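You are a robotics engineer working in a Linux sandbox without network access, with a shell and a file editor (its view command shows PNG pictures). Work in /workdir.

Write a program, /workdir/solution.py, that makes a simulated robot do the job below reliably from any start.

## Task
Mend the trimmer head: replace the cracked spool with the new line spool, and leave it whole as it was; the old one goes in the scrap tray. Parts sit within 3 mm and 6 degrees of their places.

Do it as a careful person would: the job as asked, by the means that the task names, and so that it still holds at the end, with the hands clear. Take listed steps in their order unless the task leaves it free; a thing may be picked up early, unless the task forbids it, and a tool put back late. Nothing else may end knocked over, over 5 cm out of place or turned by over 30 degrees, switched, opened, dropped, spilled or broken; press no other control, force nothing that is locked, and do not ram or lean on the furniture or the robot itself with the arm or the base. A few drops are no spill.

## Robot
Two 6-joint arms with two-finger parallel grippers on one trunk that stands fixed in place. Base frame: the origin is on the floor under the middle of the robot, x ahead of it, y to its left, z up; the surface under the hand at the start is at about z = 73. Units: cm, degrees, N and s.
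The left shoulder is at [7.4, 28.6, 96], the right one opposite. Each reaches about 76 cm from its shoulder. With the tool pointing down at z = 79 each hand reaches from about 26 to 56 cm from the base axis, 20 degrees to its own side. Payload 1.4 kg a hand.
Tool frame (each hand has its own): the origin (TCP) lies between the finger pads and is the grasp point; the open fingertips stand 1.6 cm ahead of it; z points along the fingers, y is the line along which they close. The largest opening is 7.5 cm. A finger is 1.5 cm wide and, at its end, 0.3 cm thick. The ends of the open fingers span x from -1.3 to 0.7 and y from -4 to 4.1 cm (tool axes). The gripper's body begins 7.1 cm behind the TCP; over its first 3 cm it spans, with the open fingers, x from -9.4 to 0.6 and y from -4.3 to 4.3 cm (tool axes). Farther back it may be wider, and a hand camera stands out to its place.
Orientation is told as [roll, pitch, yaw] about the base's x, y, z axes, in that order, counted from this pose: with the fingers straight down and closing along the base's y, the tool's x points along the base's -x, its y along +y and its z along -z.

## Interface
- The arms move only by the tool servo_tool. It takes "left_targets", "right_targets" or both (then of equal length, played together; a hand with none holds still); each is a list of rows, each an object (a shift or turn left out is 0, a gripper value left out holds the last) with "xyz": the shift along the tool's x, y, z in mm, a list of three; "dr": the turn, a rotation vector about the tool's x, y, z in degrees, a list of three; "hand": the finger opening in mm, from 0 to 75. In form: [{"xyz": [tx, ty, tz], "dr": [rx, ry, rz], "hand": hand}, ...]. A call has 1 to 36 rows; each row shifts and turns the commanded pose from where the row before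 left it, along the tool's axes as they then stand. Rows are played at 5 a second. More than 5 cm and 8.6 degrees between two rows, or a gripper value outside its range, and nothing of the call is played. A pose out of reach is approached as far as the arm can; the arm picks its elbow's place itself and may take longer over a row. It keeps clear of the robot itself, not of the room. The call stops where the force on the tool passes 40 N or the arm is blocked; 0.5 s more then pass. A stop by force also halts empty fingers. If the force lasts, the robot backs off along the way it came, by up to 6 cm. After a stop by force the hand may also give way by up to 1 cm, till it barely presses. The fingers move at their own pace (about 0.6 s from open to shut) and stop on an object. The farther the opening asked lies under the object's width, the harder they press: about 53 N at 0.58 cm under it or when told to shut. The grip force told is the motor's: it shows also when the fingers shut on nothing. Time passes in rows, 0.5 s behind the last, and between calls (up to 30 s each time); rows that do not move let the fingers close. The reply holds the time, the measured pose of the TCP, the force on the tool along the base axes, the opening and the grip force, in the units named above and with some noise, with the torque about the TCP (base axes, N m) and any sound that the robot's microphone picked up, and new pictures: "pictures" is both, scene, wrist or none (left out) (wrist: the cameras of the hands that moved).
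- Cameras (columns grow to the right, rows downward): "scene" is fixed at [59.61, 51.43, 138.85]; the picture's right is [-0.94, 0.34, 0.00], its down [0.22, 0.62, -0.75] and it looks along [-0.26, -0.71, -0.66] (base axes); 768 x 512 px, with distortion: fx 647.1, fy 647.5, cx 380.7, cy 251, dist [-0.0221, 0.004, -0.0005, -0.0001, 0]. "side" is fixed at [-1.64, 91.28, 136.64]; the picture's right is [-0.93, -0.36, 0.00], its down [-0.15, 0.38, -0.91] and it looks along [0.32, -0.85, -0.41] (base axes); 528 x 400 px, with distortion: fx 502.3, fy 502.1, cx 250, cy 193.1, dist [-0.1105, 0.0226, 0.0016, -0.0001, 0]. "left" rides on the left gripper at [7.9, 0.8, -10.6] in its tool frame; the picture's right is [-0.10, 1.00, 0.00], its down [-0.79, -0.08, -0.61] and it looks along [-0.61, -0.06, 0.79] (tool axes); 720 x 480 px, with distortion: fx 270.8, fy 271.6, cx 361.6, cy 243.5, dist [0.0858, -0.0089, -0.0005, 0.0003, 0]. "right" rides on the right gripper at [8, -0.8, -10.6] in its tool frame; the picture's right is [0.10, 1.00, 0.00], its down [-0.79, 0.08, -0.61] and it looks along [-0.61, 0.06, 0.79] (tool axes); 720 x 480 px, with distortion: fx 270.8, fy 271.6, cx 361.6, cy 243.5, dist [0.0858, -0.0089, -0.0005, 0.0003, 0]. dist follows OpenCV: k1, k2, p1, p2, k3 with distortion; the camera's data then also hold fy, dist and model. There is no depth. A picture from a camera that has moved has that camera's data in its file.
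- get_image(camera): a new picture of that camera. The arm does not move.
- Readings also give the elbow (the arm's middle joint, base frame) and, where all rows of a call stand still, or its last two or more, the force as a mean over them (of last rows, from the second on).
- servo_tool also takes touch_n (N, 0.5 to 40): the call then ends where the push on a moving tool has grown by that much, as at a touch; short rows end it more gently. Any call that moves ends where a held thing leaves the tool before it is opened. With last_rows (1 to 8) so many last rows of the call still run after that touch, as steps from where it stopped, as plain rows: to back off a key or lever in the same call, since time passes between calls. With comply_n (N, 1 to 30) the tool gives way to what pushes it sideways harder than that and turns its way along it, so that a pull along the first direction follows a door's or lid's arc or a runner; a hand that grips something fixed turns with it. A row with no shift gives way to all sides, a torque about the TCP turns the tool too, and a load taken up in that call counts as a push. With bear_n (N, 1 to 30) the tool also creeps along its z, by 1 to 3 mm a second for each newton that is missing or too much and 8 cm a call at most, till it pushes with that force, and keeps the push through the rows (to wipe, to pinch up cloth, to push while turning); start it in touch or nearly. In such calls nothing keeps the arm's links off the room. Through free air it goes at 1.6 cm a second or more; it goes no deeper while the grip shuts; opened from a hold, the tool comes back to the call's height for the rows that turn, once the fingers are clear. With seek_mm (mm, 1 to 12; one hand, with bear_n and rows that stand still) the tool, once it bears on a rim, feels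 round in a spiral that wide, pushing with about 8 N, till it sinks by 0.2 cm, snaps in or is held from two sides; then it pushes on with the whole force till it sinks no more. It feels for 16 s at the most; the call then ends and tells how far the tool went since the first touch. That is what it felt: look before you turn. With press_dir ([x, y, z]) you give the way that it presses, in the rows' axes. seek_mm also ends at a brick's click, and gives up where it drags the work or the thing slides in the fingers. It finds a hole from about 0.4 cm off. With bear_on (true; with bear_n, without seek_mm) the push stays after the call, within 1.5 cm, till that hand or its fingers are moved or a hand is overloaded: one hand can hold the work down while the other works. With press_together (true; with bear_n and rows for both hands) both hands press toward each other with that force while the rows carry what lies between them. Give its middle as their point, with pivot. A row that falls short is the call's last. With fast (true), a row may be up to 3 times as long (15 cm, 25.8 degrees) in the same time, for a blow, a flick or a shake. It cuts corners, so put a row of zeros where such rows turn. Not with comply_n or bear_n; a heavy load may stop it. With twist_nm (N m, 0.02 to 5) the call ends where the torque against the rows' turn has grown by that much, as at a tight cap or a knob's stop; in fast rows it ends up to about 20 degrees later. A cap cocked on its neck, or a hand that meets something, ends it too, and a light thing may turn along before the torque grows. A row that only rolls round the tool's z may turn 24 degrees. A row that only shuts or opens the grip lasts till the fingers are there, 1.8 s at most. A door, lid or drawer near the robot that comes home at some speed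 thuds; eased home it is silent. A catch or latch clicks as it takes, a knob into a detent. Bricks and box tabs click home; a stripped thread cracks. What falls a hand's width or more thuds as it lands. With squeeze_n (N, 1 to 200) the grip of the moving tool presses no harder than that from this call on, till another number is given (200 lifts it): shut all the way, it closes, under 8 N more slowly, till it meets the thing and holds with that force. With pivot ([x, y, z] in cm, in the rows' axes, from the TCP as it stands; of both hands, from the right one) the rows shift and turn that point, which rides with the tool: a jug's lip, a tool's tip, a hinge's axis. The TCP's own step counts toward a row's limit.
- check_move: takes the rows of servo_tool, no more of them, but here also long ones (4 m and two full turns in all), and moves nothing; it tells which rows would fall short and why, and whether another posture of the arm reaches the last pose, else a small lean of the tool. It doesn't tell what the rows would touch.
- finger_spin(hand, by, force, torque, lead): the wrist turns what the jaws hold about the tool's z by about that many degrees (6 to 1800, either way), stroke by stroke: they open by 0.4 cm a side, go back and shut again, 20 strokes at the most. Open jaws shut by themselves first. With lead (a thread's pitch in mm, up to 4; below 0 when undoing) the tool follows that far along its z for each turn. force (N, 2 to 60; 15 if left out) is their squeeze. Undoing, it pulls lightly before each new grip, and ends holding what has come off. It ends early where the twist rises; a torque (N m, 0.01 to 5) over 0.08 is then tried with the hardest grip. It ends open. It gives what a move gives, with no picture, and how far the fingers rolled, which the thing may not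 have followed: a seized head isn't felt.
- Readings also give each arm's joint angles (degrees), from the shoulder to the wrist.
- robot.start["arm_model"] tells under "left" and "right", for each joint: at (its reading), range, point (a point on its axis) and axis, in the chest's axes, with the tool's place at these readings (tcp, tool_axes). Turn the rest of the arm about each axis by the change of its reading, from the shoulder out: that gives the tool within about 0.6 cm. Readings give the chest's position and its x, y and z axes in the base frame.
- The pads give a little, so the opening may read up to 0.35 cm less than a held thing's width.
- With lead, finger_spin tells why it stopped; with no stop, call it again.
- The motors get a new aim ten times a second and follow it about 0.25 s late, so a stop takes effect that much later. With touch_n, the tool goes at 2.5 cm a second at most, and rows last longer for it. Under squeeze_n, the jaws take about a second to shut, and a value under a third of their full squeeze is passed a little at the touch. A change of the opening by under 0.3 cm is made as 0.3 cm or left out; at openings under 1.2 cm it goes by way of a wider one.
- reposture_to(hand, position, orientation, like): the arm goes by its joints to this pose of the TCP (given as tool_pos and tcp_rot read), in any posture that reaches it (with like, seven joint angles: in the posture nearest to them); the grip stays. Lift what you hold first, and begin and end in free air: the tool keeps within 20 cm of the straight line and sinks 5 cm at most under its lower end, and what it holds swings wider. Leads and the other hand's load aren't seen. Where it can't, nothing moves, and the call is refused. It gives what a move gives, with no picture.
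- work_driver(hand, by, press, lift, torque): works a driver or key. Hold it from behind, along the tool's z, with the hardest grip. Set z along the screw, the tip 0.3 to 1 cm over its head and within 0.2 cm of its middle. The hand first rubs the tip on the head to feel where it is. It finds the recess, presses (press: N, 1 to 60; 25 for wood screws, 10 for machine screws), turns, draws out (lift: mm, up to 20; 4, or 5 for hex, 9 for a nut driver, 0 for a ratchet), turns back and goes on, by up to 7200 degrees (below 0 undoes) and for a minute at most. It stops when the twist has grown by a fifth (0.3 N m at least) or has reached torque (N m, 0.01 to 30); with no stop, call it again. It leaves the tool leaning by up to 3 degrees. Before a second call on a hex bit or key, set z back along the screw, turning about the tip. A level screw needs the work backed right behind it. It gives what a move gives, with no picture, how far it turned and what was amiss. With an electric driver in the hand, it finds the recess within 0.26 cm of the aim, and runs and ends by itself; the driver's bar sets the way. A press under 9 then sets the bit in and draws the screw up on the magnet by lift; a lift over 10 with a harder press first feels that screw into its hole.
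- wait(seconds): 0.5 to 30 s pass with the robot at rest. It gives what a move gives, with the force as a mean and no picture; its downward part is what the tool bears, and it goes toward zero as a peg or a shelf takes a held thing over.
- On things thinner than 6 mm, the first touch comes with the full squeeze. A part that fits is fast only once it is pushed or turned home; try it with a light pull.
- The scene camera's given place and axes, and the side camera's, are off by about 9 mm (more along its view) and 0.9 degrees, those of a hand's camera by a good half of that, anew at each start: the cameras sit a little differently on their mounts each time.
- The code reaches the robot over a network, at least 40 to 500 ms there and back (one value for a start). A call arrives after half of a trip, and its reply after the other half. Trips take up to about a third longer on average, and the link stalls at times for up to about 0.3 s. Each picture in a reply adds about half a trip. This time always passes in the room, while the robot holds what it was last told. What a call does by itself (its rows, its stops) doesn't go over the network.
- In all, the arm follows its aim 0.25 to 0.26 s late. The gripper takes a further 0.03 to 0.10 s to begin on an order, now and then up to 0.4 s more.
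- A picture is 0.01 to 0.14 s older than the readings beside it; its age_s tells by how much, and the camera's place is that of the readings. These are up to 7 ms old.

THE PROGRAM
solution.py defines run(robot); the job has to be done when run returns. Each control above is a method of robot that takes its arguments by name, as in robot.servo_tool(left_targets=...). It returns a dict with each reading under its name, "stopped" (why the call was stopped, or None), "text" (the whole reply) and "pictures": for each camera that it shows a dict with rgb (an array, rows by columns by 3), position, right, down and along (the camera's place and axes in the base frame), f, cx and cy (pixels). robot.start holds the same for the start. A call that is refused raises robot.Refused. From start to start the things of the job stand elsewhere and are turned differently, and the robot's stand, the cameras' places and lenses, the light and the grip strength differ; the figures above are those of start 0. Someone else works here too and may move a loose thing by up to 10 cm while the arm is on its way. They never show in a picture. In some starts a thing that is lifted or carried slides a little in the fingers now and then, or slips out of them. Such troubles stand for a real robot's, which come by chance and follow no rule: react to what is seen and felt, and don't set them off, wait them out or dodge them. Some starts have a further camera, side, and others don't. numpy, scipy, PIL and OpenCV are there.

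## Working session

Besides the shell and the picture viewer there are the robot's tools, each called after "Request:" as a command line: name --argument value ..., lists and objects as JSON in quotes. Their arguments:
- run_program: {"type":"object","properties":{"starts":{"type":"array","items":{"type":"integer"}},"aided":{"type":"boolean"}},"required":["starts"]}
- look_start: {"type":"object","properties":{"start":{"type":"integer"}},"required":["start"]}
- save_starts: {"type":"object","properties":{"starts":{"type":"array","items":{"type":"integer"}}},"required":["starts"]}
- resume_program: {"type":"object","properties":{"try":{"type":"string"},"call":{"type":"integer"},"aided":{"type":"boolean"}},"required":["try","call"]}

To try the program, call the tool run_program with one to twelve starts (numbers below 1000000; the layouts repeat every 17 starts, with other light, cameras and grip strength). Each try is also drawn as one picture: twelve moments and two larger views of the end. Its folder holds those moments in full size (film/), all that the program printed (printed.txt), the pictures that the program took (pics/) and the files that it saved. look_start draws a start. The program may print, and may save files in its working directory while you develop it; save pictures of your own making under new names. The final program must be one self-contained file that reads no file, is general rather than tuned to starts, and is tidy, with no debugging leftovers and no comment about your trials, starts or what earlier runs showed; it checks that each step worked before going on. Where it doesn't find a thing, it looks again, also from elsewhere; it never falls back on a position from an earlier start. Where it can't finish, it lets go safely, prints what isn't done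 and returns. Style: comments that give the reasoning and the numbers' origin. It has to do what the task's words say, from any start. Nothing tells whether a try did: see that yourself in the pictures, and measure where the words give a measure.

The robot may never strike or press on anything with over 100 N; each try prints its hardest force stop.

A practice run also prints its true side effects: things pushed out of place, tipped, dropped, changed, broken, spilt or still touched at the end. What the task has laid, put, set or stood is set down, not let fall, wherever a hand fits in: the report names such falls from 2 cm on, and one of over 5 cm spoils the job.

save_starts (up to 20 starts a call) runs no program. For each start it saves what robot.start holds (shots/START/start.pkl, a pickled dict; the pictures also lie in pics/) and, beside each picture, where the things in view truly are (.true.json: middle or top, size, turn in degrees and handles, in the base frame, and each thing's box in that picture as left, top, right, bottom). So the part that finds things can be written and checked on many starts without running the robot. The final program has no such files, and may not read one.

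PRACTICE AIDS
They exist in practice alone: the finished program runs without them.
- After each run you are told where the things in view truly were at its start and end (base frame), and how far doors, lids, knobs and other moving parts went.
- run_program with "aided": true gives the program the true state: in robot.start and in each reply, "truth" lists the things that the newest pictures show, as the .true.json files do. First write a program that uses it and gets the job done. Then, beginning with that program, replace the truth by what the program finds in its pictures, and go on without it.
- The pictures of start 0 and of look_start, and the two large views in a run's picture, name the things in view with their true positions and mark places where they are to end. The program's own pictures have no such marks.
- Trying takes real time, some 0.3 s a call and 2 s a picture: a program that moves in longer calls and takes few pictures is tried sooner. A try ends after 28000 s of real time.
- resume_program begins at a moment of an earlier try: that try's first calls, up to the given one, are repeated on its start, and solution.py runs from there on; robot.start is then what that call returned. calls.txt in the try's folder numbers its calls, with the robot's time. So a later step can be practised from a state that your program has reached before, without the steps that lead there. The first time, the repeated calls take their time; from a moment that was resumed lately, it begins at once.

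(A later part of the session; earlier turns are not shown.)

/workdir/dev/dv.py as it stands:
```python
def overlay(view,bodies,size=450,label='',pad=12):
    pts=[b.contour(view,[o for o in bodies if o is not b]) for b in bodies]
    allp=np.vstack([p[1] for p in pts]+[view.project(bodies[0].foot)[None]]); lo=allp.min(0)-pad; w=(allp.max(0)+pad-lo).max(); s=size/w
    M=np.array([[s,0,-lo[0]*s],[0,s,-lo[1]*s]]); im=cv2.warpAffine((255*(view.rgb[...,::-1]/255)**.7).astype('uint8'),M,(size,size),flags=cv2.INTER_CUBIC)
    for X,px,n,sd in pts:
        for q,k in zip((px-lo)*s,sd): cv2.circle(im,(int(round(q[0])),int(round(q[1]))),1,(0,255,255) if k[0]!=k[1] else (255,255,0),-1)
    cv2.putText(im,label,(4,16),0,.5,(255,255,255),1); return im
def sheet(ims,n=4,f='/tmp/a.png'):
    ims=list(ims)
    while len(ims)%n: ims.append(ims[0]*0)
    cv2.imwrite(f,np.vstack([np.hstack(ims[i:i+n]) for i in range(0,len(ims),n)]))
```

```bash
cd /workdir/dev; cat p3_job.py; cat dbg.py; cat stage.py
```

```text
# ---------------------------------------------------------------- the job

AS_FOUND = ['housing', 'cracked spool', 'knob', 'cover']
MENDED = ['housing', 'new spool', 'knob', 'cover']
ENTRY = {'new spool': 3.5, 'knob': 2.3, 'cover': 3.4}
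YAWS, LEANS = np.arange(-120, 121, 10), np.arange(-20, 31, 5)
POSES = (about(2, YAWS) @ about(1, -LEANS)[:, None] @ DOWN).reshape(-1, 3, 3)
OUT_OF_REACH = 1000.
MAP = level_grid(1.)


class Tray:
    radius, height = 9.2, TRAY_RIM

    def __init__(self, xy, yaw, z):
        self.foot, self.axes = at_height(xy, z), about(2, yaw)

    def holds(self, body):
        inside = np.abs((body.foot - self.foot) @ self.axes)[:2] < TRAY_HALF - body.radius + 1
        return inside.all() and angle(body.axis, UP) < 10


class Job:
    def __init__(self, robot):
        self.robot = robot
        self.hands = [Hand(robot, 'left'), Hand(robot, 'right')]
        self.things = {}
        self.tray = None
        self.wood = np.zeros(MAP.shape[:2], bool)
        self.turned = {'cover': 0., 'knob': 0.}
        self.astray = self.head_seen_by = None
        self.surveyed = self.scrapped = self.latched = False
        self.squeeze = 30

    @property
    def head(self):
        return self.things['housing']

    def place_of(self, name):
        """The part as a body of its own, whether it lies loose or sits in the head."""
        return self.things.get(name) or Body([name], self.head.foot + SEAT[name] * UP)

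    # ------------------------------------------------------------ finding things

    def around(self, view, name=None):
        """All known bodies but the named one: they may hide it or show behind it."""
        bodies = [body for key, body in self.things.items() if key != name]
        return bodies + ([view.hand.carried()] if view.hand and view.hand.held else [])

    def guesses(self, view, name):
        """Poses to try: where the thing was, where it may have fallen, then wherever its colour shows."""
        known = self.things.get(name)
        names = known.names if known else AS_FOUND if name == 'housing' else [name]
        z = view.hand.floor if view.hand else BOARD_Z
        if known:
            yield known.copy()
        if name == self.astray:
            yield Body(names, self.head.foot + SEAT[name] * UP)
        yield from (Body(names, foot) for foot in likely_places(view, names, z, self.around(view, name)))
        if name == self.astray and view.hand:
            for way in ring(0, 1, 8):
                axis = unit(UP + (0 if 'spool' in name else .5) * way)
                yield Body(names, self.head.foot + 8.5 * UP + 1.4 * way - axis * known.height / 2, axis)
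        if name == self.astray == 'cracked spool':
            for x in (-2.2, 0, 2.2):
                for y in (-.9, .9):
                    yield Body(names, self.tray.foot + self.tray.axes @ [x, y, TRAY_FLOOR])
        if known:
            yield from (Body(names, foot, known.axis) for foot in ring(known.foot, 1.6, 6))

    def detect(self, view, name):
        """The thing as this picture shows it, or None."""
        known, others = self.things.get(name), self.around(view, name)
        best, best_edges = None, 0.
        for body in self.guesses(view, name):
            if view.hand:
                edges = fit(view, body, others, shift=2., tilt=8. if name == self.astray else 3., reach=18)
            else:
                edges = fit(view, body, others, shift=(3, 3, .3), tilt=1., reach=6)
            colours, in_view = colour_match(view, body, others)
            trace('detect', view=view, body=body, others=others, edges=edges, colours=colours, in_view=in_view)
            expected = known and np.linalg.norm(body.foot - known.foot) < 1
            if edges > max(best_edges, .4 if expected else .5) and colours > .5 and in_view > .15:
                best, best_edges = body, edges
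            if best_edges > .75:
                break
        return best

    def sight(self, view, name):
        """Notes where a picture shows the thing. False if it doesn't show it."""
        body, hand = self.detect(view, name), view.hand
        if body is None:
            return False
        if not hand:
            body.axis = UP
        elif name == 'housing' or (body.foot[2] < hand.floor + 2.5 and angle(body.axis, UP) < (5 if hand.levelled else 9)):
            hand.level_by(view, body)
            if name == 'housing' or abs(body.foot[2] - hand.floor) < 1.5:
                hand.floor = body.foot[2]
        self.things[name] = body
        if name == 'housing':
            self.head_seen_by = hand
        if hand:
            self.chart(view)
        return True

    def chart(self, view):
        """Notes where the board is bare, as far as a levelled picture shows it."""
        ground = at_height(MAP, view.hand.floor)
        shown = in_sight(view, ground, self.around(view))
        shown &= np.linalg.norm(ground - view.pos, axis=-1) < 2 * (view.pos[2] - view.hand.floor)
        self.wood[shown] = view.colour_at(ground[shown]) == WOOD

    def fixed_views(self):
        for camera in ('scene', 'side'):
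            if camera in self.robot.start['pictures']:
                yield View(self.robot.get_image(camera=camera)['pictures'][camera])

    def look_at(self, hand, point, height=15, aside=12):
        """A picture from short of the point and beside it, so that neither fingers nor load hide it."""
        radius = np.linalg.norm(point[:2] - hand.base)
        bearing = hand.bearing(point)
        bearing += np.copysign(np.degrees(aside / radius), hand.bearing(hand.tcp) - bearing)
        tcp = hand.around(bearing, np.clip(radius - 6, 20, 58 - .6 * height), hand.floor + height)
        self.travel(hand, tcp, about(2, bearing) @ about(1, -15) @ DOWN)
        return self.check_load(hand)

    def outlooks(self, hand, thing):
        """Pictures from ever more places, for a thing that is not where it was thought to be."""
        if hand:
            yield self.look_at(hand, thing.foot, 19)
        yield from self.fixed_views()
        for hand in [h for h in self.hands if h.held] or self.hands:
            for bearing in np.sign(hand.base[1]) * np.array([-50, -20, 10, 40]):
                yield self.look_at(hand, hand.around(bearing, 38, hand.floor), 23, aside=0)
        yield from self.fixed_views()

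    def search(self, name, hand=None):
        print(f'looking for the {name} from elsewhere')
        for view in self.outlooks(hand, self.things.get(name)):
            if self.sight(view, name):
                return view
        raise GiveUp(f'the {name} was not found')

    def sight_tray(self, view):
        least = .6 if view.hand else .72
        z = view.hand.floor if view.hand else BOARD_Z
        score, xy, yaw = find_tray(view, z, self.around(view))
        trace('tray', view=view, score=score, xy=xy, yaw=yaw, others=self.around(view))
        if score > least:
            self.tray = Tray(xy, yaw, z)
        return score > least

    def search_tray(self, hand):
        print('looking for the tray from elsewhere')
        if not any(self.sight_tray(view) for view in self.outlooks(hand, self.tray)):
            raise GiveUp('the scrap tray was not found')

    def survey(self):
        views = [*(hand.view() for hand in self.hands), *self.fixed_views()]
        for name in ('housing', 'new spool'):
            if not any(self.sight(view, name) for view in views):
                self.search(name)
        found = [find_tray(view, BOARD_Z, self.around(view)) for view in views]
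        score, xy, yaw = max(found, key=lambda f: sum(g[0] for g in found if np.linalg.norm(f[1] - g[1]) < 7) + f[0])
        self.tray = Tray(xy, yaw, BOARD_Z)
        # A look at the head from high up shows the bare board on both sides of it.
        hand = min(self.hands, key=lambda h: np.linalg.norm(self.head.foot[:2] - h.base))
        if not self.sight(self.look_at(hand, self.head.foot, 23, aside=0), 'housing'):
            self.search('housing', hand)
        self.surveyed = True

    def check_load(self, hand):
        """A new picture, and from it how the part lies in the fingers now."""
        view = hand.view()
        if not hand.held:
            return view
        others = list(self.things.values())
        best, best_edges = hand.carried(), .35
        slides = [(x, 0, z) for z in (0, 1.2) for x in (0, -1.2, 1.2)]
        for offset, leeway in zip([(0, 0, 0)] + slides, [(.3, 3., 6)] + [(1., 10., 16)] * len(slides)):
            body = hand.carried()
            body.foot += hand.R @ offset
            edges = fit(view, body, others, *leeway)
            trace('held', view=view, body=body, others=others, edges=edges)
            if edges > best_edges:
                best, best_edges = body, edges
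            if edges > .6:
                break
        hand.hold(best)
        return view

    # ------------------------------------------------------------ planning

    def headroom(self, points, skip=()):
        """How far each point would have to rise to pass 1.5 cm over the things and the slab."""
        xy = points[..., :2]
        top = np.where(((xy > SLAB_LOW[:2] - 2) & (xy < SLAB_HIGH[:2] + 2)).all(-1), SLAB_HIGH[2], 0.)
        for name, body in {**self.things, 'tray': self.tray}.items():
            if body and name not in skip:
                near = np.linalg.norm(xy - body.foot[:2], axis=-1) < body.radius + 2
                top = np.maximum(top, near * (body.foot[2] + body.height))
        return top + 1.5 - points[..., 2]

    def effort(self, hand, name, feet, poses, skip=()):
        """The cost of holding the part at each of these feet (rows) in each of these poses (columns)."""
        height, _, opening = GRIPS[name]
        tcp = feet[:, None] + height * UP - PAD * poses[:, :, 2]
        high = at_height(tcp[..., :2], BOARD_Z + 15.5)
        cost = (np.degrees(np.arccos(-poses[:, 2, 2].clip(-1, 1))) / 12) ** 2 + (hand.twist(tcp, poses) / 45) ** 2
        for spare, penalty in ((.5, OUT_OF_REACH), (2., 4.), (4., 1.5)):
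            cost += penalty * ~(hand.reaches(tcp, poses, spare) & hand.reaches(high, poses, spare))
        corners = tcp[:, :, None] + hand.outline(opening) @ poses.transpose(0, 2, 1)
        return cost + 5 * self.headroom(corners, (name, *skip)).max(-1).clip(0)

    def spots(self, name):
        """Bare places on the board for this part, and a cost for the cramped and the far ones."""
        radius = Body([name], UP).radius
        bare = cv2.morphologyEx(self.wood.astype(np.uint8), cv2.MORPH_CLOSE, np.ones((2, 2)))
        _, patches = cv2.connectedComponents(bare)
        from_head = np.linalg.norm(MAP - self.head.foot[:2], axis=-1)
        bare &= np.isin(patches, patches[from_head < 12])
        gap = cv2.distanceTransform(bare, cv2.DIST_L2, 5) - radius
        for body in (*self.things.values(), self.tray):
            gap = np.minimum(gap, np.linalg.norm(MAP - body.foot[:2], axis=-1) - body.radius - radius)
        gap = np.minimum(gap, np.linalg.norm(MAP - MAP.clip(SLAB_LOW[:2], SLAB_HIGH[:2]), axis=-1) - radius - 2)
        free = (gap > 2)[::2, ::2]
        cost = (5 - gap).clip(0) ** 2 / 2 + from_head / 15
        return at_height(MAP[::2, ::2][free], self.head.foot[2]), cost[::2, ::2][free]

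    def places(self, name, goal):
        """Where the part may go next: (kind, feet, cost). For the head or the tray, the board is a
        halfway house at the cost of the rest of the way, by whichever hand."""
        feet, cost = self.spots(name)
        if goal == 'board':
            return [('board', feet, cost)]
        if goal == 'housing':
            aims, aim_cost = (self.head.foot + SEAT[name] * UP)[None], np.zeros(1)
        else:
            offsets = np.array([(x, y, TRAY_FLOOR) for x in (-1.5, 0, 1.5) for y in (-.5, 0, .5)])
            aims = self.tray.foot + offsets @ self.tray.axes.T
            slab = np.linalg.norm(aims[:, :2] - aims[:, :2].clip(SLAB_LOW[:2], SLAB_HIGH[:2]), axis=1)
            aim_cost = (offsets[:, :2] != 0).sum(1) + 3 * (8 - slab).clip(0)
        shape = -1, len(LEANS), len(YAWS)
        onward = [(self.effort(hand, name, feet, POSES).reshape(shape).min(2)
                   + (self.effort(hand, name, aims, POSES, [goal]) + aim_cost[:, None]).reshape(shape).min((0, 2))).min(1)
                  for hand in self.hands]
        return [(goal, aims, aim_cost), ('board', feet, cost + 6 + np.min(onward, 0))]

    def turn_cost(self, name, turn):
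        return np.abs(self.turned[name] + turn) / 4 if name in self.turned else np.abs(turn) / 200

    def choose_grip(self, name, goal):
        """The hand and its orientation for taking the part up. The lean has to suit both ends of the way."""
        part, places = self.place_of(name), self.places(name, goal) if goal else []
        poses = turn_onto(UP, part.axis) @ POSES
        skip = [] if name in self.things and part.foot[2] < self.head.foot[2] + 2 else ['housing']
        options = []
        for hand in self.hands:
            cost = self.effort(hand, name, part.foot[None], poses, skip).reshape(len(LEANS), -1) + 2 * hand.resting
            if places:
                there = np.vstack([self.effort(hand, name, feet, POSES, [kind]) + extra[:, None]
                                   for kind, feet, extra in places]).min(0, initial=OUT_OF_REACH)
                cost += (there.reshape(len(LEANS), 1, -1) + self.turn_cost(name, YAWS - YAWS[:, None])).min(2)
            options.append((cost.min(), hand, POSES[cost.argmin()]))
        cost, hand, R = min(options, key=lambda option: option[0])
        trace('grip', name=name, hand=hand, R=R, cost=cost)
        if cost >= OUT_OF_REACH:
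            raise GiveUp(f'no hand reaches the {name} and a place for it')
        return hand, R

    def choose_place(self, hand, goal):
        """Kind of place, foot and turn about the vertical for the part in this hand."""
        name, options = hand.held.names[0], []
        for kind, feet, extra in self.places(name, goal):
            if len(feet):
                cost = self.effort(hand, name, feet, self.upright(hand, YAWS), [kind])
                cost += extra[:, None] + self.turn_cost(name, YAWS)
                i, k = np.unravel_index(cost.argmin(), cost.shape)
                options.append((cost[i, k], kind, feet[i], YAWS[k]))
        best = min(options, key=lambda option: option[0], default=[OUT_OF_REACH])
        trace('place', best=best, job=self)
        if best[0] >= OUT_OF_REACH:
            raise GiveUp(f'there is no place in reach for the {name}')
        return best[1:]

    def upright(self, hand, turn):
        """The hand's orientation that holds its load upright, turned by so much since the grip."""
        return about(2, turn) @ turn_onto(hand.gripped_as @ hand.held.axis, UP) @ hand.gripped_as

    # ------------------------------------------------------------ moving

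    def rest(self, hand):
        if not hand.resting:
            bearing = 40 * np.sign(hand.base[1])
            self.fly(hand, hand.around(bearing, 25, 99), about(2, bearing) @ about(1, -5) @ DOWN)
< truncated lines 299-382 >
...eld.foot[1] = hand.held.axis[1] = 0
        hand.held.axis = unit(hand.held.axis)
        hand.gripped_as = hand.R
        self.take_out(name)
        self.scrapped &= name != 'cracked spool'
        self.astray = None
        self.withdraw(hand)
        self.chart(self.check_load(hand))
        return hand

    def let_go(self, hand, turn):
        """Opens on a part that is borne, rises and looks how it stands."""
        part = hand.carried()
        self.astray = name = part.names[0]
        self.things[name] = part
        if name in self.turned:
            self.turned[name] += turn
        hand.open(GRIPS[name][2])
        self.withdraw(hand)
        self.settle(hand)

    def carry(self, hand, foot, turn):
        R = self.upright(hand, turn)
        self.travel(hand, foot - R @ hand.held.foot, R)
        return self.check_load(hand)

    def bring_foot(self, hand, foot, turn, step=1.):
        R = self.upright(hand, turn)
        hand.move(foot - R @ hand.held.foot, R, step)

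    def set_down(self, hand, foot, turn):
        self.bring_foot(hand, at_height(foot[:2], hand.carried().foot[2] - .5), turn)
        self.bring_foot(hand, foot + 4.5 * UP, turn)
        borne = hand.lower(hand.carried().foot[2] - foot[2] + 2.5)
        if borne and hand.carried().foot[2] > foot[2] + 1:
            borne = hand.lower(hand.carried().foot[2] - foot[2] + 2.5, force=12)
        trace('down', hand=hand, foot=foot, borne=borne)
        if not borne or hand.carried().foot[2] > foot[2] + 1.6:
            self.wood[np.linalg.norm(MAP - foot[:2], axis=-1) < 3] = False
            raise Setback(f'the {hand.held.names[0]} did not come to rest at the height of its place')
        self.let_go(hand, turn)

    def park(self, hand, foot, turn):
        foot = at_height(foot[:2], hand.floor)
        self.carry(hand, foot + 6 * UP, turn)
        self.set_down(hand, foot, turn)

    def scrap(self, hand):
        """Looks at the tray from beside it, as the spool would hide it from above, and sets the spool in."""
        if not self.sight_tray(self.look_at(hand, self.tray.foot)):
            self.search_tray(hand)
            raise Setback('the tray was not beside the hand')
        kind, foot, turn = self.choose_place(hand, 'tray')
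        if kind == 'board':
            return self.park(hand, foot, turn)
        if self.sight_tray(self.carry(hand, foot - 8 * self.upright(hand, turn)[:, 2], turn)):
            kind, foot, turn = self.choose_place(hand, 'tray')
        if kind == 'tray':
            self.set_down(hand, foot, turn)

    def insert(self, hand, turn):
        """Lines the part up with the housing, both seen in the same pictures, and lowers it in."""
        name = hand.held.names[0]
        if self.head_seen_by is not hand:
            self.refind(self.look_at(hand, self.head.foot), 'housing', 6)
        view = self.carry(hand, self.head.foot + (self.head.height + 1.5) * UP, turn)
        for looks in range(6):
            self.refind(view, 'housing', 1 if looks else 5)
            part, seat = hand.carried(), self.head.foot + SEAT[name] * UP
            off = np.linalg.norm((part.foot - seat)[:2])
            trace('align', hand=hand, part=part, seat=seat)
            if looks and off < .3 and angle(part.axis, UP) < 1.5:
                break
            self.bring_foot(hand, at_height(seat[:2], part.foot[2] if off > 1.5 else seat[2] + ENTRY[name] + .8), turn)
            view = self.check_load(hand)
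        for height in (.4, 0.):
            self.bring_foot(hand, seat + (ENTRY[name] + height) * UP, turn, step=.2)
        trace('entry', hand=hand, seat=seat)
        hand.lower(ENTRY[name] + 1.2)
        if hand.carried().foot[2] > seat[2] + .4:
            hand.lower(hand.carried().foot[2] - seat[2] + 1.2, force=10)
        self.check_load(hand)
        trace('seat', hand=hand, seat=seat)
        if hand.carried().foot[2] > seat[2] + .5:
            raise Setback(f'the {name} stopped short of its seat')
        self.let_go(hand, turn)

    def settle(self, hand):
        """Finds out how the part that was let go, or has slipped, has come to rest."""
        name, view = self.astray, hand.view()
        if not self.sight(view, name):
            view = self.search(name, hand)
        if view.hand and np.linalg.norm(self.things[name].foot - self.head.foot - SEAT[name] * UP) < 3:
            if self.sight(view, 'housing') and self.sight(view, name):
                part, stack = self.things[name], self.head.names + [name]
                off = np.linalg.norm(part.foot - self.head.foot - SEAT[name] * UP)
                trace('settle', off=part.foot - self.head.foot - SEAT[name] * UP, tilt=angle(part.axis, UP))
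                if off < .4 and angle(part.axis, UP) < 4 and stack in (MENDED[:len(stack)], AS_FOUND[:len(stack)]):
                    del self.things[name]
                    self.things['housing'] = Body(stack, self.head.foot)
        elif name == 'cracked spool':
            self.sight_tray(view)
            self.scrapped = self.tray.holds(self.things[name])
        self.astray = None

    def latch(self):
        """Presses the cover home with the open fingertips on its shoulder, and tries it with a light pull."""
        hand = self.approach('cover', None)
        z = hand.tcp[2]
        for force in (25, 32):
            hand.lower(4, force)
            trace('pressed', hand=hand)
            hand.shift(z + .3 - hand.tcp[2])
            hand.close(10)
            before = hand.force[2]
            z0 = hand.tcp[2]
            hand.shift(.8)
            fast = before - hand.force[2] > 5
            trace('pull', rise=hand.tcp[2] - z0, pull=before - hand.force[2], opening=hand.opening)
            hand.shift(-.8)
            hand.open(7.5)
            if fast:
                break
        cover = self.place_of('cover')
        self.take_out('cover')
        self.things['cover'], self.astray = cover, 'cover'
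        self.withdraw(hand)
        self.settle(hand)
        self.latched = fast and self.head.names == MENDED
        if not self.latched:
            raise Setback('the cover does not hold yet')

    # ------------------------------------------------------------ the order of things

    def transfer(self, name, goal):
        hand = next((h for h in self.hands if h.held), None) or self.pick(name, goal)
        kind, foot, turn = self.choose_place(hand, goal)
        if kind == 'housing':
            self.insert(hand, turn)
        elif kind == 'tray':
            self.scrap(hand)
        else:
            self.park(hand, foot, turn)

    def next_step(self):
        """Does what the state of things calls for."""
        if not self.surveyed:
            return self.survey()
        stack = self.head.names
        held = [hand.held.names[0] for hand in self.hands if hand.held]
        on_head = [name for name, body in self.things.items() if name != 'housing'
                   and np.linalg.norm((body.foot - self.head.foot)[:2]) < self.head.radius + body.radius - 1.5]
        if held or on_head:
            name = (held + on_head)[0]
        elif stack != MENDED[:len(stack)]:
            name = stack[-1]
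        elif not self.scrapped:
            name = 'cracked spool'
        elif stack != MENDED:
            name = MENDED[len(stack)]
        else:
            return self.latch()
        due = self.scrapped and stack + [name] == MENDED[:len(stack) + 1]
        self.transfer(name, 'tray' if name == 'cracked spool' else 'housing' if due else 'board')

    def recover(self):
        """After a setback: clear of the work, with open fingers unless they hold a part."""
        for hand in self.hands:
            if not hand.resting:
                if not hand.held:
                    hand.open(7.5)
                self.withdraw(hand)
                if self.astray:
                    self.settle(hand)

    def mend(self):
        shaken = False
        for _ in range(30):
            try:
                if shaken:
                    self.recover()
                shaken = False
                self.next_step()
            except Setback as setback:
                print(setback)
                shaken = True
                if isinstance(setback, Slip):
                    self.astray = name = setback.part.names[0]
                    self.things[name] = Body([name], at_height(setback.part.foot[:2], self.head.foot[2]))
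                    self.squeeze = 45
            if self.latched:
                return
        raise GiveUp('the setbacks do not end')

    def stand_down(self):
        """Sets down whatever is still held, and takes both hands away from the work."""
        for hand in sorted(self.hands, key=lambda h: not h.held):
            with suppress(Setback, GiveUp):
                if hand.held:
                    self.transfer(hand.held.names[0], 'board')
            with suppress(Setback):
                if hand.held:
                    hand.lower(hand.carried().foot[2] - hand.floor + 2.5)
            with suppress(Setback):
                if not hand.resting:
                    hand.open(7.5)
                    self.withdraw(hand)
                    self.rest(hand)

    def undone(self):
        stack = self.head.names if 'housing' in self.things else AS_FOUND
        tasks = {'the cracked spool is not in the scrap tray': self.scrapped}
        for i, name in enumerate(MENDED[1:], 2):
            tasks[f'the {name} is not fitted'] = stack[:i] == MENDED[:i]
        tasks['the cover is not known to be fast'] = self.latched
        return [task for task, done in tasks.items() if not done]


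class GiveUp(Exception):
    """The job cannot be finished."""


def run(robot):
    job = Job(robot)
    try:
        job.mend()
    except GiveUp as reason:
        print(f'Giving up, as {reason}. Not done: {"; ".join(job.undone())}.')
    finally:
        job.stand_down()


# ======== practice wrapper (not part of the final program)
import pickle, traceback, time
np.set_printoptions(precision=2, suppress=True, linewidth=200)
TN = {'housing': 'trimmer head', 'cover': 'head cover', 'knob': 'bump knob', 'new spool': 'new line spool', 'cracked spool': 'cracked spool'}
LOG = []; TRUTH = {}; LINES = []; CLOCK = [0]; NCALL = [0]; _print = print
def print(*a):
    LINES.append(f'{NCALL[0]:3d} {CLOCK[0]:5.0f} ## ' + ' '.join(map(str, a))); _print(NCALL[0], *a)
def say(*a): LINES.append(f'{NCALL[0]:3d} {CLOCK[0]:5.0f} ' + ' '.join(str(round(float(x), 2)) if isinstance(x, (float, np.floating)) else str(x) for x in a))
def true_of(n):
    t = TRUTH.get(TN[n])
    return '' if not t else f"T{t['centre'][:2]} z{t['foot_top_z'][0]} t{t['tilt']}"
def pack(b): return (b.names, b.foot.copy(), b.axis.copy())
def packv(v):
    if not hasattr(v, 'id'):
        v.id = len(LOG); LOG.append(('pic', cv2.imencode('.png', v.rgb[..., ::-1].astype('uint8'))[1], v.clear.astype(bool).tobytes() and np.packbits(v.clear), dict(TRUTH), NCALL[0]))
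    return dict(id=v.id, pos=v.pos.copy(), axes=v.axes.copy(), f=v.f, centre=v.centre, dist=v.dist, hand=v.hand and (v.hand.side, v.hand.tcp.copy(), v.hand.R, v.hand.opening, v.hand.floor))
def trace(tag, **k):
    if tag in ('detect', 'held'):
        b = k['body']; v = k['view']
        LOG.append((tag, packv(v), pack(b), [pack(o) for o in k['others']], k['edges'], k.get('colours'), k.get('in_view')))
        say(tag, f'#{len(LOG)-1}', v.hand.side if v.hand else 'fixed', b.names[0], len(b.names), b.foot, 'tilt', angle(b.axis, UP), 'e', k['edges'], 'c', k.get('colours', ''), 'v', k.get('in_view', ''), true_of(b.names[0]))
    elif tag == 'tray':
        LOG.append((tag, packv(k['view']), k['score'], k['xy'], k['yaw'], [pack(o) for o in k.get('others', [])])); t = TRUTH.get('scrap tray')
        say(tag, f'#{len(LOG)-1}', k['score'], k['xy'], k['yaw'], t and (t['centre'], t['yaw']))
    elif tag == 'grip': say(tag, k['name'], k['hand'].side, Rotation.from_matrix(k['R'] @ DOWN).as_euler('xyz', degrees=True), k['cost'])
    elif tag == 'place': say(tag, *k['best']); LOG.append(('wood', np.packbits(k['job'].wood), k['best']))
    elif tag == 'near': say(tag, k['hand'].tcp - k['tcp'], 'F', k['hand'].force)
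    elif tag == 'closed': say(tag, k['name'], k['hand'].tcp, k['hand'].opening, 'F', k['hand'].force)
    elif tag == 'down': say(tag, k['hand'].carried().foot - k['foot'], k['borne'], 'F', k['hand'].force)
    elif tag == 'align':
        n = k['part'].names[0]; a, b = TRUTH.get(TN[n]), TRUTH.get('trimmer head')
        say(tag, k['part'].foot - k['seat'], angle(k['part'].axis, UP), *(('true', np.subtract(a['centre'], b['centre']) + [0, 0, 3.2 - SEAT[n] - k['part'].height / 2], a['tilt']) if a and b else ()))
    elif tag in ('entry', 'seat'): say(tag, k['hand'].carried().foot - k['seat'], angle(k['hand'].carried().axis, UP), 'F', k['hand'].force)
    elif tag == 'pressed': say(tag, k['hand'].tcp, k['hand'].force)
    else: say(tag, *[x for n, v in k.items() for x in (n, pack(v) if isinstance(v, Body) else v)])
class Proxy:
    def __init__(s, r): s.r = r; s.start = r.start; s.Refused = r.Refused; s.note(r.start)
    def note(s, o):
        for t in o.get('truth') or []:
            if 'centre' in t: TRUTH[t['name']] = t
        CLOCK[0] = o.get('clock', CLOCK[0])
    def __getattr__(s, name):
        def call(**k):
            o = getattr(s.r, name)(**k); NCALL[0] += 1; s.note(o)
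            if name != 'get_image':
                h = 'left' if 'left_targets' in k else 'right'
                LOG.append(('call', NCALL[0], k, {a: b for a, b in o.items() if a not in ('pictures', 'truth', 'text')}))
                if o.get('heard') or 'out of reach' in o['text'] or (o['stopped'] and 'as much' not in o['stopped']):
                    say('!!', o.get('heard'), (o['stopped'] or '')[:90], [v for a, v in o.items() if 'out of reach' in a], o[h + '_tool_pos'])
            return o
        return call
_run = run
def run(robot):
    try: _run(Proxy(robot))
    except Exception: print(traceback.format_exc()[-900:])
    finally:
        open('trace.txt', 'w').write('\n'.join(LINES) + '\n'); pickle.dump(LOG, open('log.pkl', 'wb'))

# ======== practice only: sets each part down off-centre on the head once, to test the recovery
STAGED = set(); _insert = Job.insert
def staged_insert(self, hand, turn):
    name = hand.held.names[0]
    if name in STAGED: return _insert(self, hand, turn)
    STAGED.add(name); rng = np.random.default_rng(int(abs(self.head.foot[0]) * 1000) + len(STAGED))
    self.refind(self.look_at(hand, self.head.foot), 'housing', 6)
    off = about(2, rng.uniform(0, 360))[:, 0] * rng.uniform(.6, 2.2)
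    foot = self.head.foot + off + (self.head.height + 1.5) * UP
    self.carry(hand, foot, turn); self.bring_foot(hand, foot, turn)
    hand.lower(6, 4); say('STAGE', name, off, hand.carried().foot - self.head.foot)
    slip = Slip(hand); hand.open(7.5); hand.shift(2); raise slip
Job.insert = staged_insert
```

```bash
cd /workdir/dev; sed -n 292,390p p3_job.py
```

```text
    # ------------------------------------------------------------ moving

    def rest(self, hand):
        if not hand.resting:
            bearing = 40 * np.sign(hand.base[1])
            self.fly(hand, hand.around(bearing, 25, 99), about(2, bearing) @ about(1, -5) @ DOWN)
            hand.resting = True

    def travel(self, hand, tcp, R):
        self.rest(self.hands[hand is self.hands[0]])
        self.fly(hand, tcp, R)

    def fly(self, hand, tcp, R):
        """Up, over and down, no higher than the things under the way make necessary."""
        corners = hand.outline(hand.opening)
        if hand.held:
            corners = np.vstack([corners, hand.held.foot + ring(0, hand.held.radius, 8) @ frame_of(hand.held.axis).T])
        ways = []
        for bulge in (0, 6):
            points, poses = hand.arc(tcp, R, bulge)
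            swept = points[:, None] + corners @ poses.transpose(0, 2, 1)
            rise = np.maximum(self.headroom(swept), hand.floor + 5.6 - swept[..., 2]).max(1)
            points[:, 2] = np.maximum(points[:, 2], (points[:, 2] + rise).max())
            ways.append((points[:, 2].mean() + bulge / 5 + 5 * (~hand.reaches(points, poses, .5)).any(), points, poses))
        _, points, poses = min(ways, key=lambda way: way[0])
        if points[0, 2] > hand.tcp[2] + .3:
            hand.move(points[0])
        hand.follow(zip(points[1:], poses[1:]))
        if np.linalg.norm(hand.tcp - points[-1]) > 3:
            raise Setback(f'the {hand.side} hand fell short of its aim')

    def grip_pose(self, name, R):
        part = self.place_of(name)
        R = turn_onto(UP, part.axis) @ R
        return part.foot + GRIPS[name][0] * part.axis - PAD * R[:, 2], R

    def approach(self, name, goal):
        """Brings the open fingers of the better hand round the part, by three looks on the way in."""
        key = name if name in self.things else 'housing'
        hand, R = self.choose_grip(name, goal)
        tcp, tilted = self.grip_pose(name, R)
        self.travel(hand, tcp - (6 if key == 'housing' else 10) * tilted[:, 2], tilted)
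        hand.open(GRIPS[name][2])
        for height in (3., 2.):
            self.refind(hand.view(), key, 5 if height == 3 else 1)
            tcp, tilted = self.grip_pose(name, R)
            axis = self.place_of(name).axis
            if height == 3:
                hand.move(tcp + (hand.tcp[2] - 1 - tcp[2]) * axis, tilted)
            hand.move(tcp + height * axis, tilted, step=1.)
        hand.move(tcp + UP, tilted, step=.5)
        trace('near', hand=hand, tcp=tcp)
        if hand.lower(hand.tcp[2] - tcp[2], force=8) and hand.tcp[2] > tcp[2] + .5:
            raise Setback(f'the fingers met something on the way down to the {name}')
        return hand

    def refind(self, view, name, leeway):
        """Sights a thing under the hand. If it has moved by more than leeway, the way to it is planned anew."""
        was = self.things[name].foot
        if not self.sight(view, name):
            self.withdraw(view.hand)
            self.search(name, view.hand)
            raise Setback(f'the {name} was not under the hand')
        if np.linalg.norm((self.things[name].foot - was)[:2]) > leeway:
            raise Setback(f'the {name} is not where it was')

    def withdraw(self, hand):
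        """Straight up till the fingertips, or the load, are clear of everything near them."""
        tip = hand.carried().foot if hand.held else hand.tcp + 1.6 * hand.R[:, 2]
        rise = max(self.headroom(ring(tip, 4, 8)).max(), hand.floor + 8 - tip[2])
        if rise > .5:
            hand.shift(min(rise, 3), step=.4)
        if rise > 3:
            hand.shift(rise - 3, step=1.5)

    def take_out(self, name):
        """Strikes the part from the loose things, or else from the top of the head."""
        if not self.things.pop(name, None):
            self.things['housing'] = Body(self.head.names[:-1], self.head.foot)

    def pick(self, name, goal):
        hand = self.approach(name, goal)
        part = self.place_of(name)
        hand.close(self.squeeze)
        trace('closed', hand=hand, name=name)
        if abs(hand.opening - GRIPS[name][1]) > .4:
            raise Setback(f'the fingers shut to {hand.opening} cm, which is not the width of the {name}')
        hand.hold(part)
        # The pads have drawn the part to their middle and set its wall along them.
        hand.held.foot[1] = hand.held.axis[1] = 0
        hand.held.axis = unit(hand.held.axis)
        hand.gripped_as = hand.R
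        self.take_out(name)
        self.scrapped &= name != 'cracked spool'
        self.astray = None
        self.withdraw(hand)
        self.chart(self.check_load(hand))
        return hand
```

```bash
cd /workdir/dev; cat lg.py | head -60; cat sm.py; cat tr.sh; ls ../ ; ls ../runs 2>/dev/null | tail -5; grep -n "def copy" -A4 p1_old.py; grep -n "^def fit\|^def colour_match\|^def likely_places\|^def find_tray\|def contour\|^def ring" p1_old.py
```

```text
import pickle,glob,sys,cv2,numpy as np
exec(open('/workdir/dev/p1_vision.py').read()); exec(open('/workdir/dev/dv.py').read())
np.set_printoptions(precision=2,suppress=True,linewidth=190)
def load(r): return pickle.load(open(glob.glob(f'/workdir/runs/*{r}/log.pkl')[0] if '_' in str(r) else glob.glob(f'/workdir/runs/{int(r):03d}_*/log.pkl')[0],'rb'))
class H: pass
def mkview(L,d):
    p=L[d['id']]; v=View(dict(rgb=cv2.imdecode(p[1],1)[...,::-1],position=d['pos'],right=d['axes'][0],down=d['axes'][1],along=d['axes'][2],f=d['f'][0],fy=d['f'][1],cx=d['centre'][0],cy=d['centre'][1],dist=d['dist']))
    v.clear=np.unpackbits(p[2]).reshape(v.clear.shape); v.truth=p[3]
    if d['hand']: v.hand=H(); v.hand.side,v.hand.tcp,v.hand.R,v.hand.opening,v.hand.floor=d['hand']
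    return v
PAL=np.array([[60,140,200],[0,200,0],[0,0,255],[255,0,0],[0,0,0],[0,0,0],[128,128,128]],np.uint8)
def full(v,bodies=(),label='',classes=False):
    im=PAL[v.colours()].copy() if classes else (255*(v.rgb[...,::-1]/255)**.7).astype('uint8').copy()
    im[v.clear==0]=im[v.clear==0]//2+np.uint8([60,0,60])
    for b in bodies:
        for q in b.contour(v,[o for o in bodies if o is not b])[1]: cv2.circle(im,tuple(np.rint(q).astype(int).tolist()),0,(0,255,255),-1)
    cv2.putText(im,label,(4,16),0,.6,(255,255,255),2); return cv2.resize(im,(720,480))
if __name__=='__main__':
    L=load(sys.argv[1]); ims=[]; mode=sys.argv[2]
    for i in map(int,sys.argv[3:]):
        e=L[i]; v=mkview(L,e[1]); B=[Body(*e[2])]+[Body(*o) for o in e[3]] if e[0]!='tray' else []
        if mode=='z': ims.append(overlay(v,B[:1]+[b for b in B[1:] if np.linalg.norm((b.foot-B[0].foot)[:2])<6],400,str(i)))
        else:
            ims.append(full(v,B,str(i)))
            if mode=='c': ims.append(full(v,B,str(i),True))
    sheet(ims,4 if mode=='z' else 2)
import sys,glob,re,pickle,numpy as np
for d in sorted(sum([glob.glob(f'/workdir/runs/{int(a):03d}_*') for a in sys.argv[1:]],[]),key=lambda d:(d.split('/')[-1][:3],int(d.split('start')[-1]))):
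    T=open(d+'/trace.txt').read().split('\n'); g=lambda k:[l for l in T if re.match(r' *\d+ +\d+ '+k,l)]
    pull=[l.split()[6] for l in g('pull')]
    tray=[float(l.split()[4]) for l in g('tray')]
    held=[float(re.search(r' e (\S+)',l).group(1)) for l in g('held')]
    tilt=[float(re.search(r' tilt (\S+)',l).group(1)) for l in g('held')]
    fails=sum(float(re.search(r' e (\S+)',l).group(1))<.62 for l in g('detect'))
    st=[(np.linalg.norm(np.array(re.search(r'\[(.*)\]',l).group(1).split(),float)),float(l.split()[-1])) for l in g('settle')]
    snd=''.join('s' if 'snap' in l else 'p' if 'pop' in l else '['+l[10:70]+']' for l in g('!!'))
    print(d.split('/')[-1],'pull',*pull,'tray',min(tray,default=0),'held',min(held,default=0),'tilt',max(tilt,default=0),'fails',fails,'settle',np.max(st,0).round(2) if st else '','grips',''.join(l.split('[')[0].split()[-1][0] for l in g('grip')),'aligns',len(g('align')),snd,'|'.join(l[13:] for l in g('##')))
#!/bin/sh
# short trace of a run: tr.sh 015_start4
grep -vE "^ *[0-9]+ +[0-9]+ (detect|held)" /workdir/runs/$1/trace.txt | cut -c1-${2:-150}
dev
pics
runs
shots
solution.py
start0
018_start40
019_start35
019_start36
019_start38
019_start40
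187:    def copy(self):
188-        return Body(self.names, self.foot, self.axis)
189-
190-    def cast(self, origin, rays):
191-        """Distance and colour at which each ray first meets one of the conical faces."""
208:    def contour(self, view, others=()):
310:def fit(view, body, others=(), shift=1., tilt=4., reach=10):
331:def colour_match(view, body, others=()):
346:def ring(middle, radius, count=48):
365:def likely_places(view, names, z, others=(), count=3):
394:def find_tray(view, z, others=()):
```

```bash
cd /workdir/dev; sed -n 95,165p p2_old.py; cat tails.py; cat ../runs/017_start34/trace.txt | grep -vE "^ *[0-9]+ +[0-9]+ (held)" | cut -c1-170 | head -90
```

```text
    def level_by(self, view, body):
        """Takes a body that stands upright as the plumb line for the hand and for this picture."""
        swing, turn = turn_onto(body.axis, UP), about(2, self.bearing(self.tcp))
        self.level, self.levelled = turn.T @ swing @ turn @ self.level, True
        view.swing(swing, self.tcp)
        body.foot, body.axis = self.tcp + swing @ (body.foot - self.tcp), UP

    def play(self, rows, **options):
        """Plays rows. True if they ended at the touch that was asked for."""
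        try:
            reply = self.robot.servo_tool(**{self.side + '_targets': rows}, **options)
        except self.robot.Refused as refusal:
            raise Setback(f'a move was refused: {refusal}')
        self.read(reply)
        self.resting = False
        stopped = reply['stopped'] or ''
        if self.held and ('left the tool' in stopped or self.opening < GRIPS[self.held.names[0]][1] - .6):
            raise Slip(self)
        if stopped and not ('touch_n' in options and 'as much as was asked' in stopped):
            raise Setback(stopped)
        return bool(stopped)

    def follow(self, poses, step=3., **options):
        rows, tcp, R = [], self.tcp, self.reading
        for goal, levelled in poses:
            turn = Rotation.from_matrix(R.T @ self.correction(goal).T @ levelled).as_rotvec(degrees=True)
            n = int(max(np.linalg.norm(goal - tcp) / step, np.linalg.norm(turn) / 6)) + 1
            for _ in range(n):
                rows.append({'xyz': (10 * (goal - tcp) @ R / n).tolist(), 'dr': (turn / n).tolist()})
                R = R @ Rotation.from_rotvec(turn / n, degrees=True).as_matrix()
            tcp = goal
        rows.append({})
        for i in range(0, len(rows), 36):
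            if self.play(rows[i:i + 36], **options):
                return True
        return False

    def move(self, tcp, R=None, step=2.):
        self.follow([(tcp, self.R if R is None else R)], step)
        if np.linalg.norm(self.tcp - tcp) > 3:
            raise Setback(f'the {self.side} hand fell short of its aim')

    def shift(self, dz, step=.25, **options):
        """Straight up or down with no correction sideways, so that a guided part is not forced."""
        n = min(int(abs(dz) / step) + 1, 36)
        return self.play([{'xyz': (10 * dz * self.reading[2] / n).tolist()}] * n, **options)

    def lower(self, depth, force=6):
        """Down by depth at most. True if something bears the hand or its load."""
        return self.shift(-depth, touch_n=force)

    def close(self, squeeze):
        self.play([{'hand': 0}] + [{}] * 3, squeeze_n=squeeze)

    def open(self, width):
        self.held = None
        if abs(self.opening - width) > .3:
            self.play([{'hand': 10 * width}, {}])

    def arc(self, tcp, R, bulge):
        """Poses on the way to (tcp, R) round the arm's own axis, which keeps them all in reach."""
        ends = np.array([(self.bearing(p), np.linalg.norm(p[:2] - self.base), p[2]) for p in (self.tcp, tcp)])
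        turns = Rotation.from_matrix(about(2, -ends[:, 0]) @ np.array([self.R, R]))
        s = np.linspace(0, 1, int(np.linalg.norm(tcp - self.tcp) / 2.4) + 2)
        way = ends[0] + s[:, None] * (ends[1] - ends[0])
        way[:, 1] += bulge * np.sin(np.pi * s)
        return np.array([self.around(*p) for p in way]), about(2, way[:, 0]) @ Slerp([0, 1], turns)(s).as_matrix()


class Slip(Setback):
    def __init__(self, hand):
import pickle,glob,sys,numpy as np,collections
G=collections.defaultdict(list)
for f in sum([glob.glob(f'/workdir/runs/{int(a):03d}_*/log.pkl') for a in sys.argv[1:]],[]):
    L=pickle.load(open(f,'rb')); best={}
    for i,e in enumerate(L):
        if e[0]=='detect':
            k=(e[1]['id'],e[2][0][0])
            if k not in best or e[4]+e[5]>best[k][1][4]+best[k][1][5]: best[k]=(i,e)
        if e[0]=='held':
            k=(e[1]['id'],'held')
            if k not in best or e[4]>best[k][1][4]: best[k]=(i,e)
    for (vid,n),(i,e) in best.items():
        G[(e[0],e[2][0][0],e[2][0][-1] if len(e[2][0])>1 else '',bool(e[1]['hand']))].append((e[4],e[5] or 0,e[6] or 0,f.split('/')[3][1:],i))
for k,g in sorted(G.items()):
    a=np.array([x[:3] for x in g]); w=min(g); c=min(g,key=lambda x:x[1])
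    print(*k,len(g),'e',np.percentile(a[:,0],[0,5,50]).round(2),w[3:],*(('c',np.percentile(a[:,1],[0,5]).round(2),c[3:],'v',a[:,2].min().round(2)) if k[0]=='detect' else ()))
  4     0 detect #1 left housing 4 [ 47.75 -10.23  74.29] tilt 2.28 e 0.88 c 0.98 v 0.48 T[47.6, -9.0] z74.2 t0
  4     0 detect #2 left new spool 1 [ 31.93 -26.66  73.55] tilt 1.76 e 1.0 c 0.9 v 1.0 T[33.1, -26.4] z74.2 t0
  7    11 detect #6 right housing 4 [48.4  -7.04 74.82] tilt 3.33 e 0.91 c 0.96 v 1.0 T[47.6, -9.0] z74.2 t0
  7    11 grip cover right [  0. -10.  20.] 4.25
  9    14 detect #9 right housing 4 [47.61 -8.02 74.52] tilt 0.08 e 0.94 c 0.98 v 1.0 T[47.6, -9.0] z74.2 t0
 12    16 detect #13 right housing 4 [47.71 -8.24 74.53] tilt 0.04 e 0.92 c 0.97 v 1.0 T[47.6, -9.0] z74.2 t0
 14    20 near [0.05 0.05 0.98] F [0.  0.8 0.5]
 16    24 closed cover [47.63 -8.32 83.04] 5.7 F [1.  1.6 1.3]
 17    26 !! pop  [] [47.66, -8.28, 85.63]
 19    27 place 1.97 board [ 49.   -26.    74.53] 0
 25    40 down [ 0.15 -0.04 -0.16] True F [0.2 0.3 1.6]
 29    44 detect #34 right cover 1 [ 49.16 -26.11  74.39] tilt 0.53 e 0.93 c 1.0 v 1.0 T[48.9, -26.2] z74.2 t0
 29    44 grip knob right [  0. -15.  30.] 4.14
 32    49 detect #38 right housing 3 [47.68 -8.22 74.71] tilt 0.74 e 0.85 c 0.97 v 1.0 T[47.6, -9.0] z74.2 t0
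 35    52 detect #42 right housing 3 [47.63 -8.05 74.62] tilt 0.42 e 0.85 c 0.98 v 0.99 T[47.6, -9.0] z74.2 t0
 37    55 near [-0.02  0.03  0.96] F [-0.4  1.3  1.4]
 39    59 closed knob [47.55 -8.05 82.87] 4.69 F [1.2 0.6 2. ]
 42    62 place 2.52 board [ 33.   -10.    74.62] 0
 48    74 down [-0.01  0.06 -0.06] True F [-0.8  0.5  2. ]
 52    79 detect #63 right knob 1 [ 32.95 -10.05  74.79] tilt 0.69 e 0.99 c 1.0 v 1.0 T[33.0, -11.3] z74.2 t0
 52    79 grip cracked spool right [ -0. -25.  30.] 11.27
 56    84 detect #68 right housing 2 [47.87 -8.26 74.86] tilt 1.55 e 0.81 c 0.99 v 1.0 T[47.6, -9.0] z74.2 t0
 59    87 detect #72 right housing 2 [47.7  -8.05 74.87] tilt 0.39 e 0.77 c 0.99 v 0.94 T[47.6, -9.0] z74.2 t0
 61    90 near [-0.02 -0.03  1.01] F [0.4 0.5 2. ]
 63    95 closed cracked spool [47.53 -8.2  82.43] 3.1 F [ 0.4 -0.4  2.8]
 66    98 place 7.56 tray [42.26 10.81 74.6 ] 10
 69   101 tray #88 0.8 [47.55 10.1 ] -84 ([48.5, 8.5, 75.6], -89.0)
 69   101 place 13.78 board [33.    2.   74.87] 10
 74   113 down [0.25 0.24 0.1 ] True F [-0.7 -0.2  2.5]
 78   117 detect #101 right cracked spool 1 [33.23  2.29 75.  ] tilt 0.93 e 0.7 c 0.94 v 1.0 T[33.5, 0.6] z74.2 t0
 78   117 tray #102 0.68 [45.3  10.55] -86 ([48.5, 8.5, 75.6], -89.0)
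 78   117 grip cracked spool left [ -0.  -5. -40.] 2.42
 82   131 detect #107 left cracked spool 1 [33.52  0.18 74.12] tilt 0.73 e 0.82 c 0.95 v 1.0 T[33.5, 0.6] z74.2 t0
 85   135 detect #111 left cracked spool 1 [33.58  0.31 74.17] tilt 0.17 e 0.77 c 0.94 v 1.0 T[33.5, 0.6] z74.2 t0
 87   138 near [-0.02  0.03  0.86] F [ 0.6 -0.9  0.7]
 89   142 closed cracked spool [33.51  0.34 78.5 ] 3.1 F [1.1 0.1 2. ]
 92   146 place 0.21 tray [45.3  10.55 75.4 ] 10
 94   148 tray #126 0.77 [48.45  7.85] -92 ([48.5, 8.5, 75.6], -89.0)
 94   148 place 5.59 tray [48.    9.37 74.57] 70
 96   152 tray #131 1.0 [48.45  8.75] -88 ([48.5, 8.5, 75.6], -89.0)
 96   152 place 4.03 tray [47.9  10.23 74.57] -10
 99   164 down [ 0.05 -0.11 -0.03] True F [-2.4  1.5  0. ]
103   168 detect #140 left cracked spool 1 [47.95 10.3  74.59] tilt 0.52 e 0.67 c 0.96 v 1.0 T[47.8, 10.5] z74.6 t0
103   168 tray #141 0.88 [48.45  8.75] -90 ([48.5, 8.5, 75.6], -89.0)
103   168 grip new spool right [ -0. -10.  10.] 4.98
106   178 detect #145 right new spool 1 [ 32.94 -25.84  74.34] tilt 1.55 e 1.0 c 0.92 v 1.0 T[33.1, -26.4] z74.2 t0
109   181 detect #149 right new spool 1 [ 33.4  -26.04  74.29] tilt 0.52 e 1.0 c 0.94 v 1.0 T[33.1, -26.4] z74.2 t0
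111   184 near [0.05 0.13 0.95] F [-3.  -0.3  0.9]
113   188 closed new spool [ 33.27 -26.    78.46] 3.1 F [-0.1 -0.9  3.6]
116   192 place 2.22 housing [47.73 -7.99 78.29] 10
119   197 detect #163 right housing 1 [47.84 -8.21 74.58] tilt 0.55 e 0.88 c 0.97 v 0.57 T[47.6, -9.0] z74.2 t0
119   197 align [-0.05  0.31  5.03] 0.26 true [0.   0.4  5.13] 0
121   198 detect #167 right housing 1 [47.79 -8.26 74.68] tilt 0.55 e 0.91 c 0.97 v 0.51 T[47.6, -9.0] z74.2 t0
121   198 align [-0.23 -0.1   3.99] 1.34 true [-0.3   0.    4.03] 1
123   201 entry [0.02 0.   3.43] 0.22 F [ 4.8  1.3 -0.3]
125   206 seat [ 0.07  0.02 -0.02] 0.37 F [4.7 2.8 2.2]
129   210 detect #177 right new spool 1 [47.73 -8.29 78.08] tilt 0.41 e 0.91 c 0.98 v 0.91 T[47.7, -9.0] z77.6 t0
129   210 detect #178 right housing 1 [47.69 -8.28 74.71] tilt 0.17 e 0.8 c 0.94 v 0.57 T[47.6, -9.0] z74.2 t0
129   210 detect #179 right new spool 1 [47.73 -8.28 78.08] tilt 0.44 e 0.9 c 0.98 v 0.91 T[47.7, -9.0] z77.6 t0
129   210 settle off [ 0.05 -0.02 -0.05] tilt 0.44
129   210 grip knob right [  0. -10.  30.] 2.91
132   215 detect #183 right knob 1 [ 32.71 -10.06  74.69] tilt 0.47 e 0.99 c 0.99 v 1.0 T[33.0, -11.3] z74.2 t0
135   219 detect #187 right knob 1 [ 32.98 -10.19  74.46] tilt 0.58 e 0.97 c 1.0 v 1.0 T[33.0, -11.3] z74.2 t0
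137   222 near [-0.01  0.01  0.97] F [-0.8  0.8  0.8]
139   226 closed knob [ 32.92 -10.1   77.03] 4.69 F [-0.6 -0.4  1. ]
142   229 place 2.18 housing [47.68 -8.25 80.51] 0
145   233 detect #201 right housing 2 [47.75 -8.2  74.59] tilt 0.2 e 0.87 c 0.95 v 0.78 T[47.6, -9.0] z74.2 t0
145   233 align [0.07 0.   3.71] 0.25 true [0.1 0.  3.7] 1
147   235 detect #205 right housing 2 [47.69 -8.11 74.56] tilt 0.25 e 0.88 c 0.95 v 0.76 T[47.6, -9.0] z74.2 t0
147   235 align [-0.12 -0.15  3.22] 0.54 true [-0.1 -0.1  3.3] 0
149   238 entry [ 0.05 -0.04  2.33] 0.18 F [1.1 1.6 0.9]
151   241 seat [0.12 0.04 0.01] 0.45 F [-2.7 -1.4 -0.3]
155   246 detect #215 right knob 1 [47.75 -8.12 80.45] tilt 0.19 e 0.97 c 1.0 v 1.0 T[47.6, -8.9] z80.0 t0
155   246 detect #216 right housing 2 [47.7  -8.2  74.66] tilt 0.43 e 0.84 c 0.89 v 0.71 T[47.6, -9.0] z74.2 t0
155   246 detect #217 right knob 1 [47.78 -8.09 80.47] tilt 0.5 e 0.94 c 0.99 v 1.0 T[47.6, -8.9] z80.0 t0
155   246 settle off [0.02 0.05 0.01] tilt 0.5
155   246 grip cover right [  0. -10.  20.] 3.03
157   249 detect #220 right cover 1 [ 49.14 -25.98  74.35] tilt 0.74 e 0.93 c 1.0 v 1.0 T[48.9, -26.2] z74.2 t0
160   253 detect #224 right cover 1 [ 49.06 -25.95  74.33] tilt 0.31 e 0.95 c 0.99 v 1.0 T[48.9, -26.2] z74.2 t0
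162   256 near [0.04 0.02 0.97] F [-3.5  0.   0.8]
164   260 closed cover [ 49.09 -25.99  77.44] 5.69 F [-0.1 -0.3  1. ]
167   263 place 2.13 housing [47.76 -8.14 80.06] 0
170   268 detect #238 right housing 3 [47.56 -8.37 74.61] tilt 0.82 e 0.81 c 0.96 v 0.52 T[47.6, -9.0] z74.2 t0
170   268 align [0.23 0.27 5.79] 0.62 true [0.2  0.3  5.85] 0
172   270 detect #242 right housing 3 [47.8  -8.26 74.61] tilt 0.73 e 0.85 c 0.97 v 0.5 T[47.6, -9.0] z74.2 t0
172   270 align [-0.05 -0.14  4.17] 1.02 true [-0.1  -0.1   4.25] 1
174   273 entry [0.08 0.04 3.65] 0.1 F [-2.3 -1.7  0.1]
176   277 seat [0.05 0.1  0.07] 0.12 F [1.4 0.8 2.6]
180   282 detect #252 right cover 1 [47.69 -8.21 80.17] tilt 0.25 e 0.96 c 0.96 v 0.88 T[47.6, -9.0] z79.7 t0
180   282 detect #253 right housing 3 [47.62 -8.2  74.71] tilt 0.25 e 0.88 c 1.0 v 0.55 T[47.6, -9.0] z74.2 t0
```

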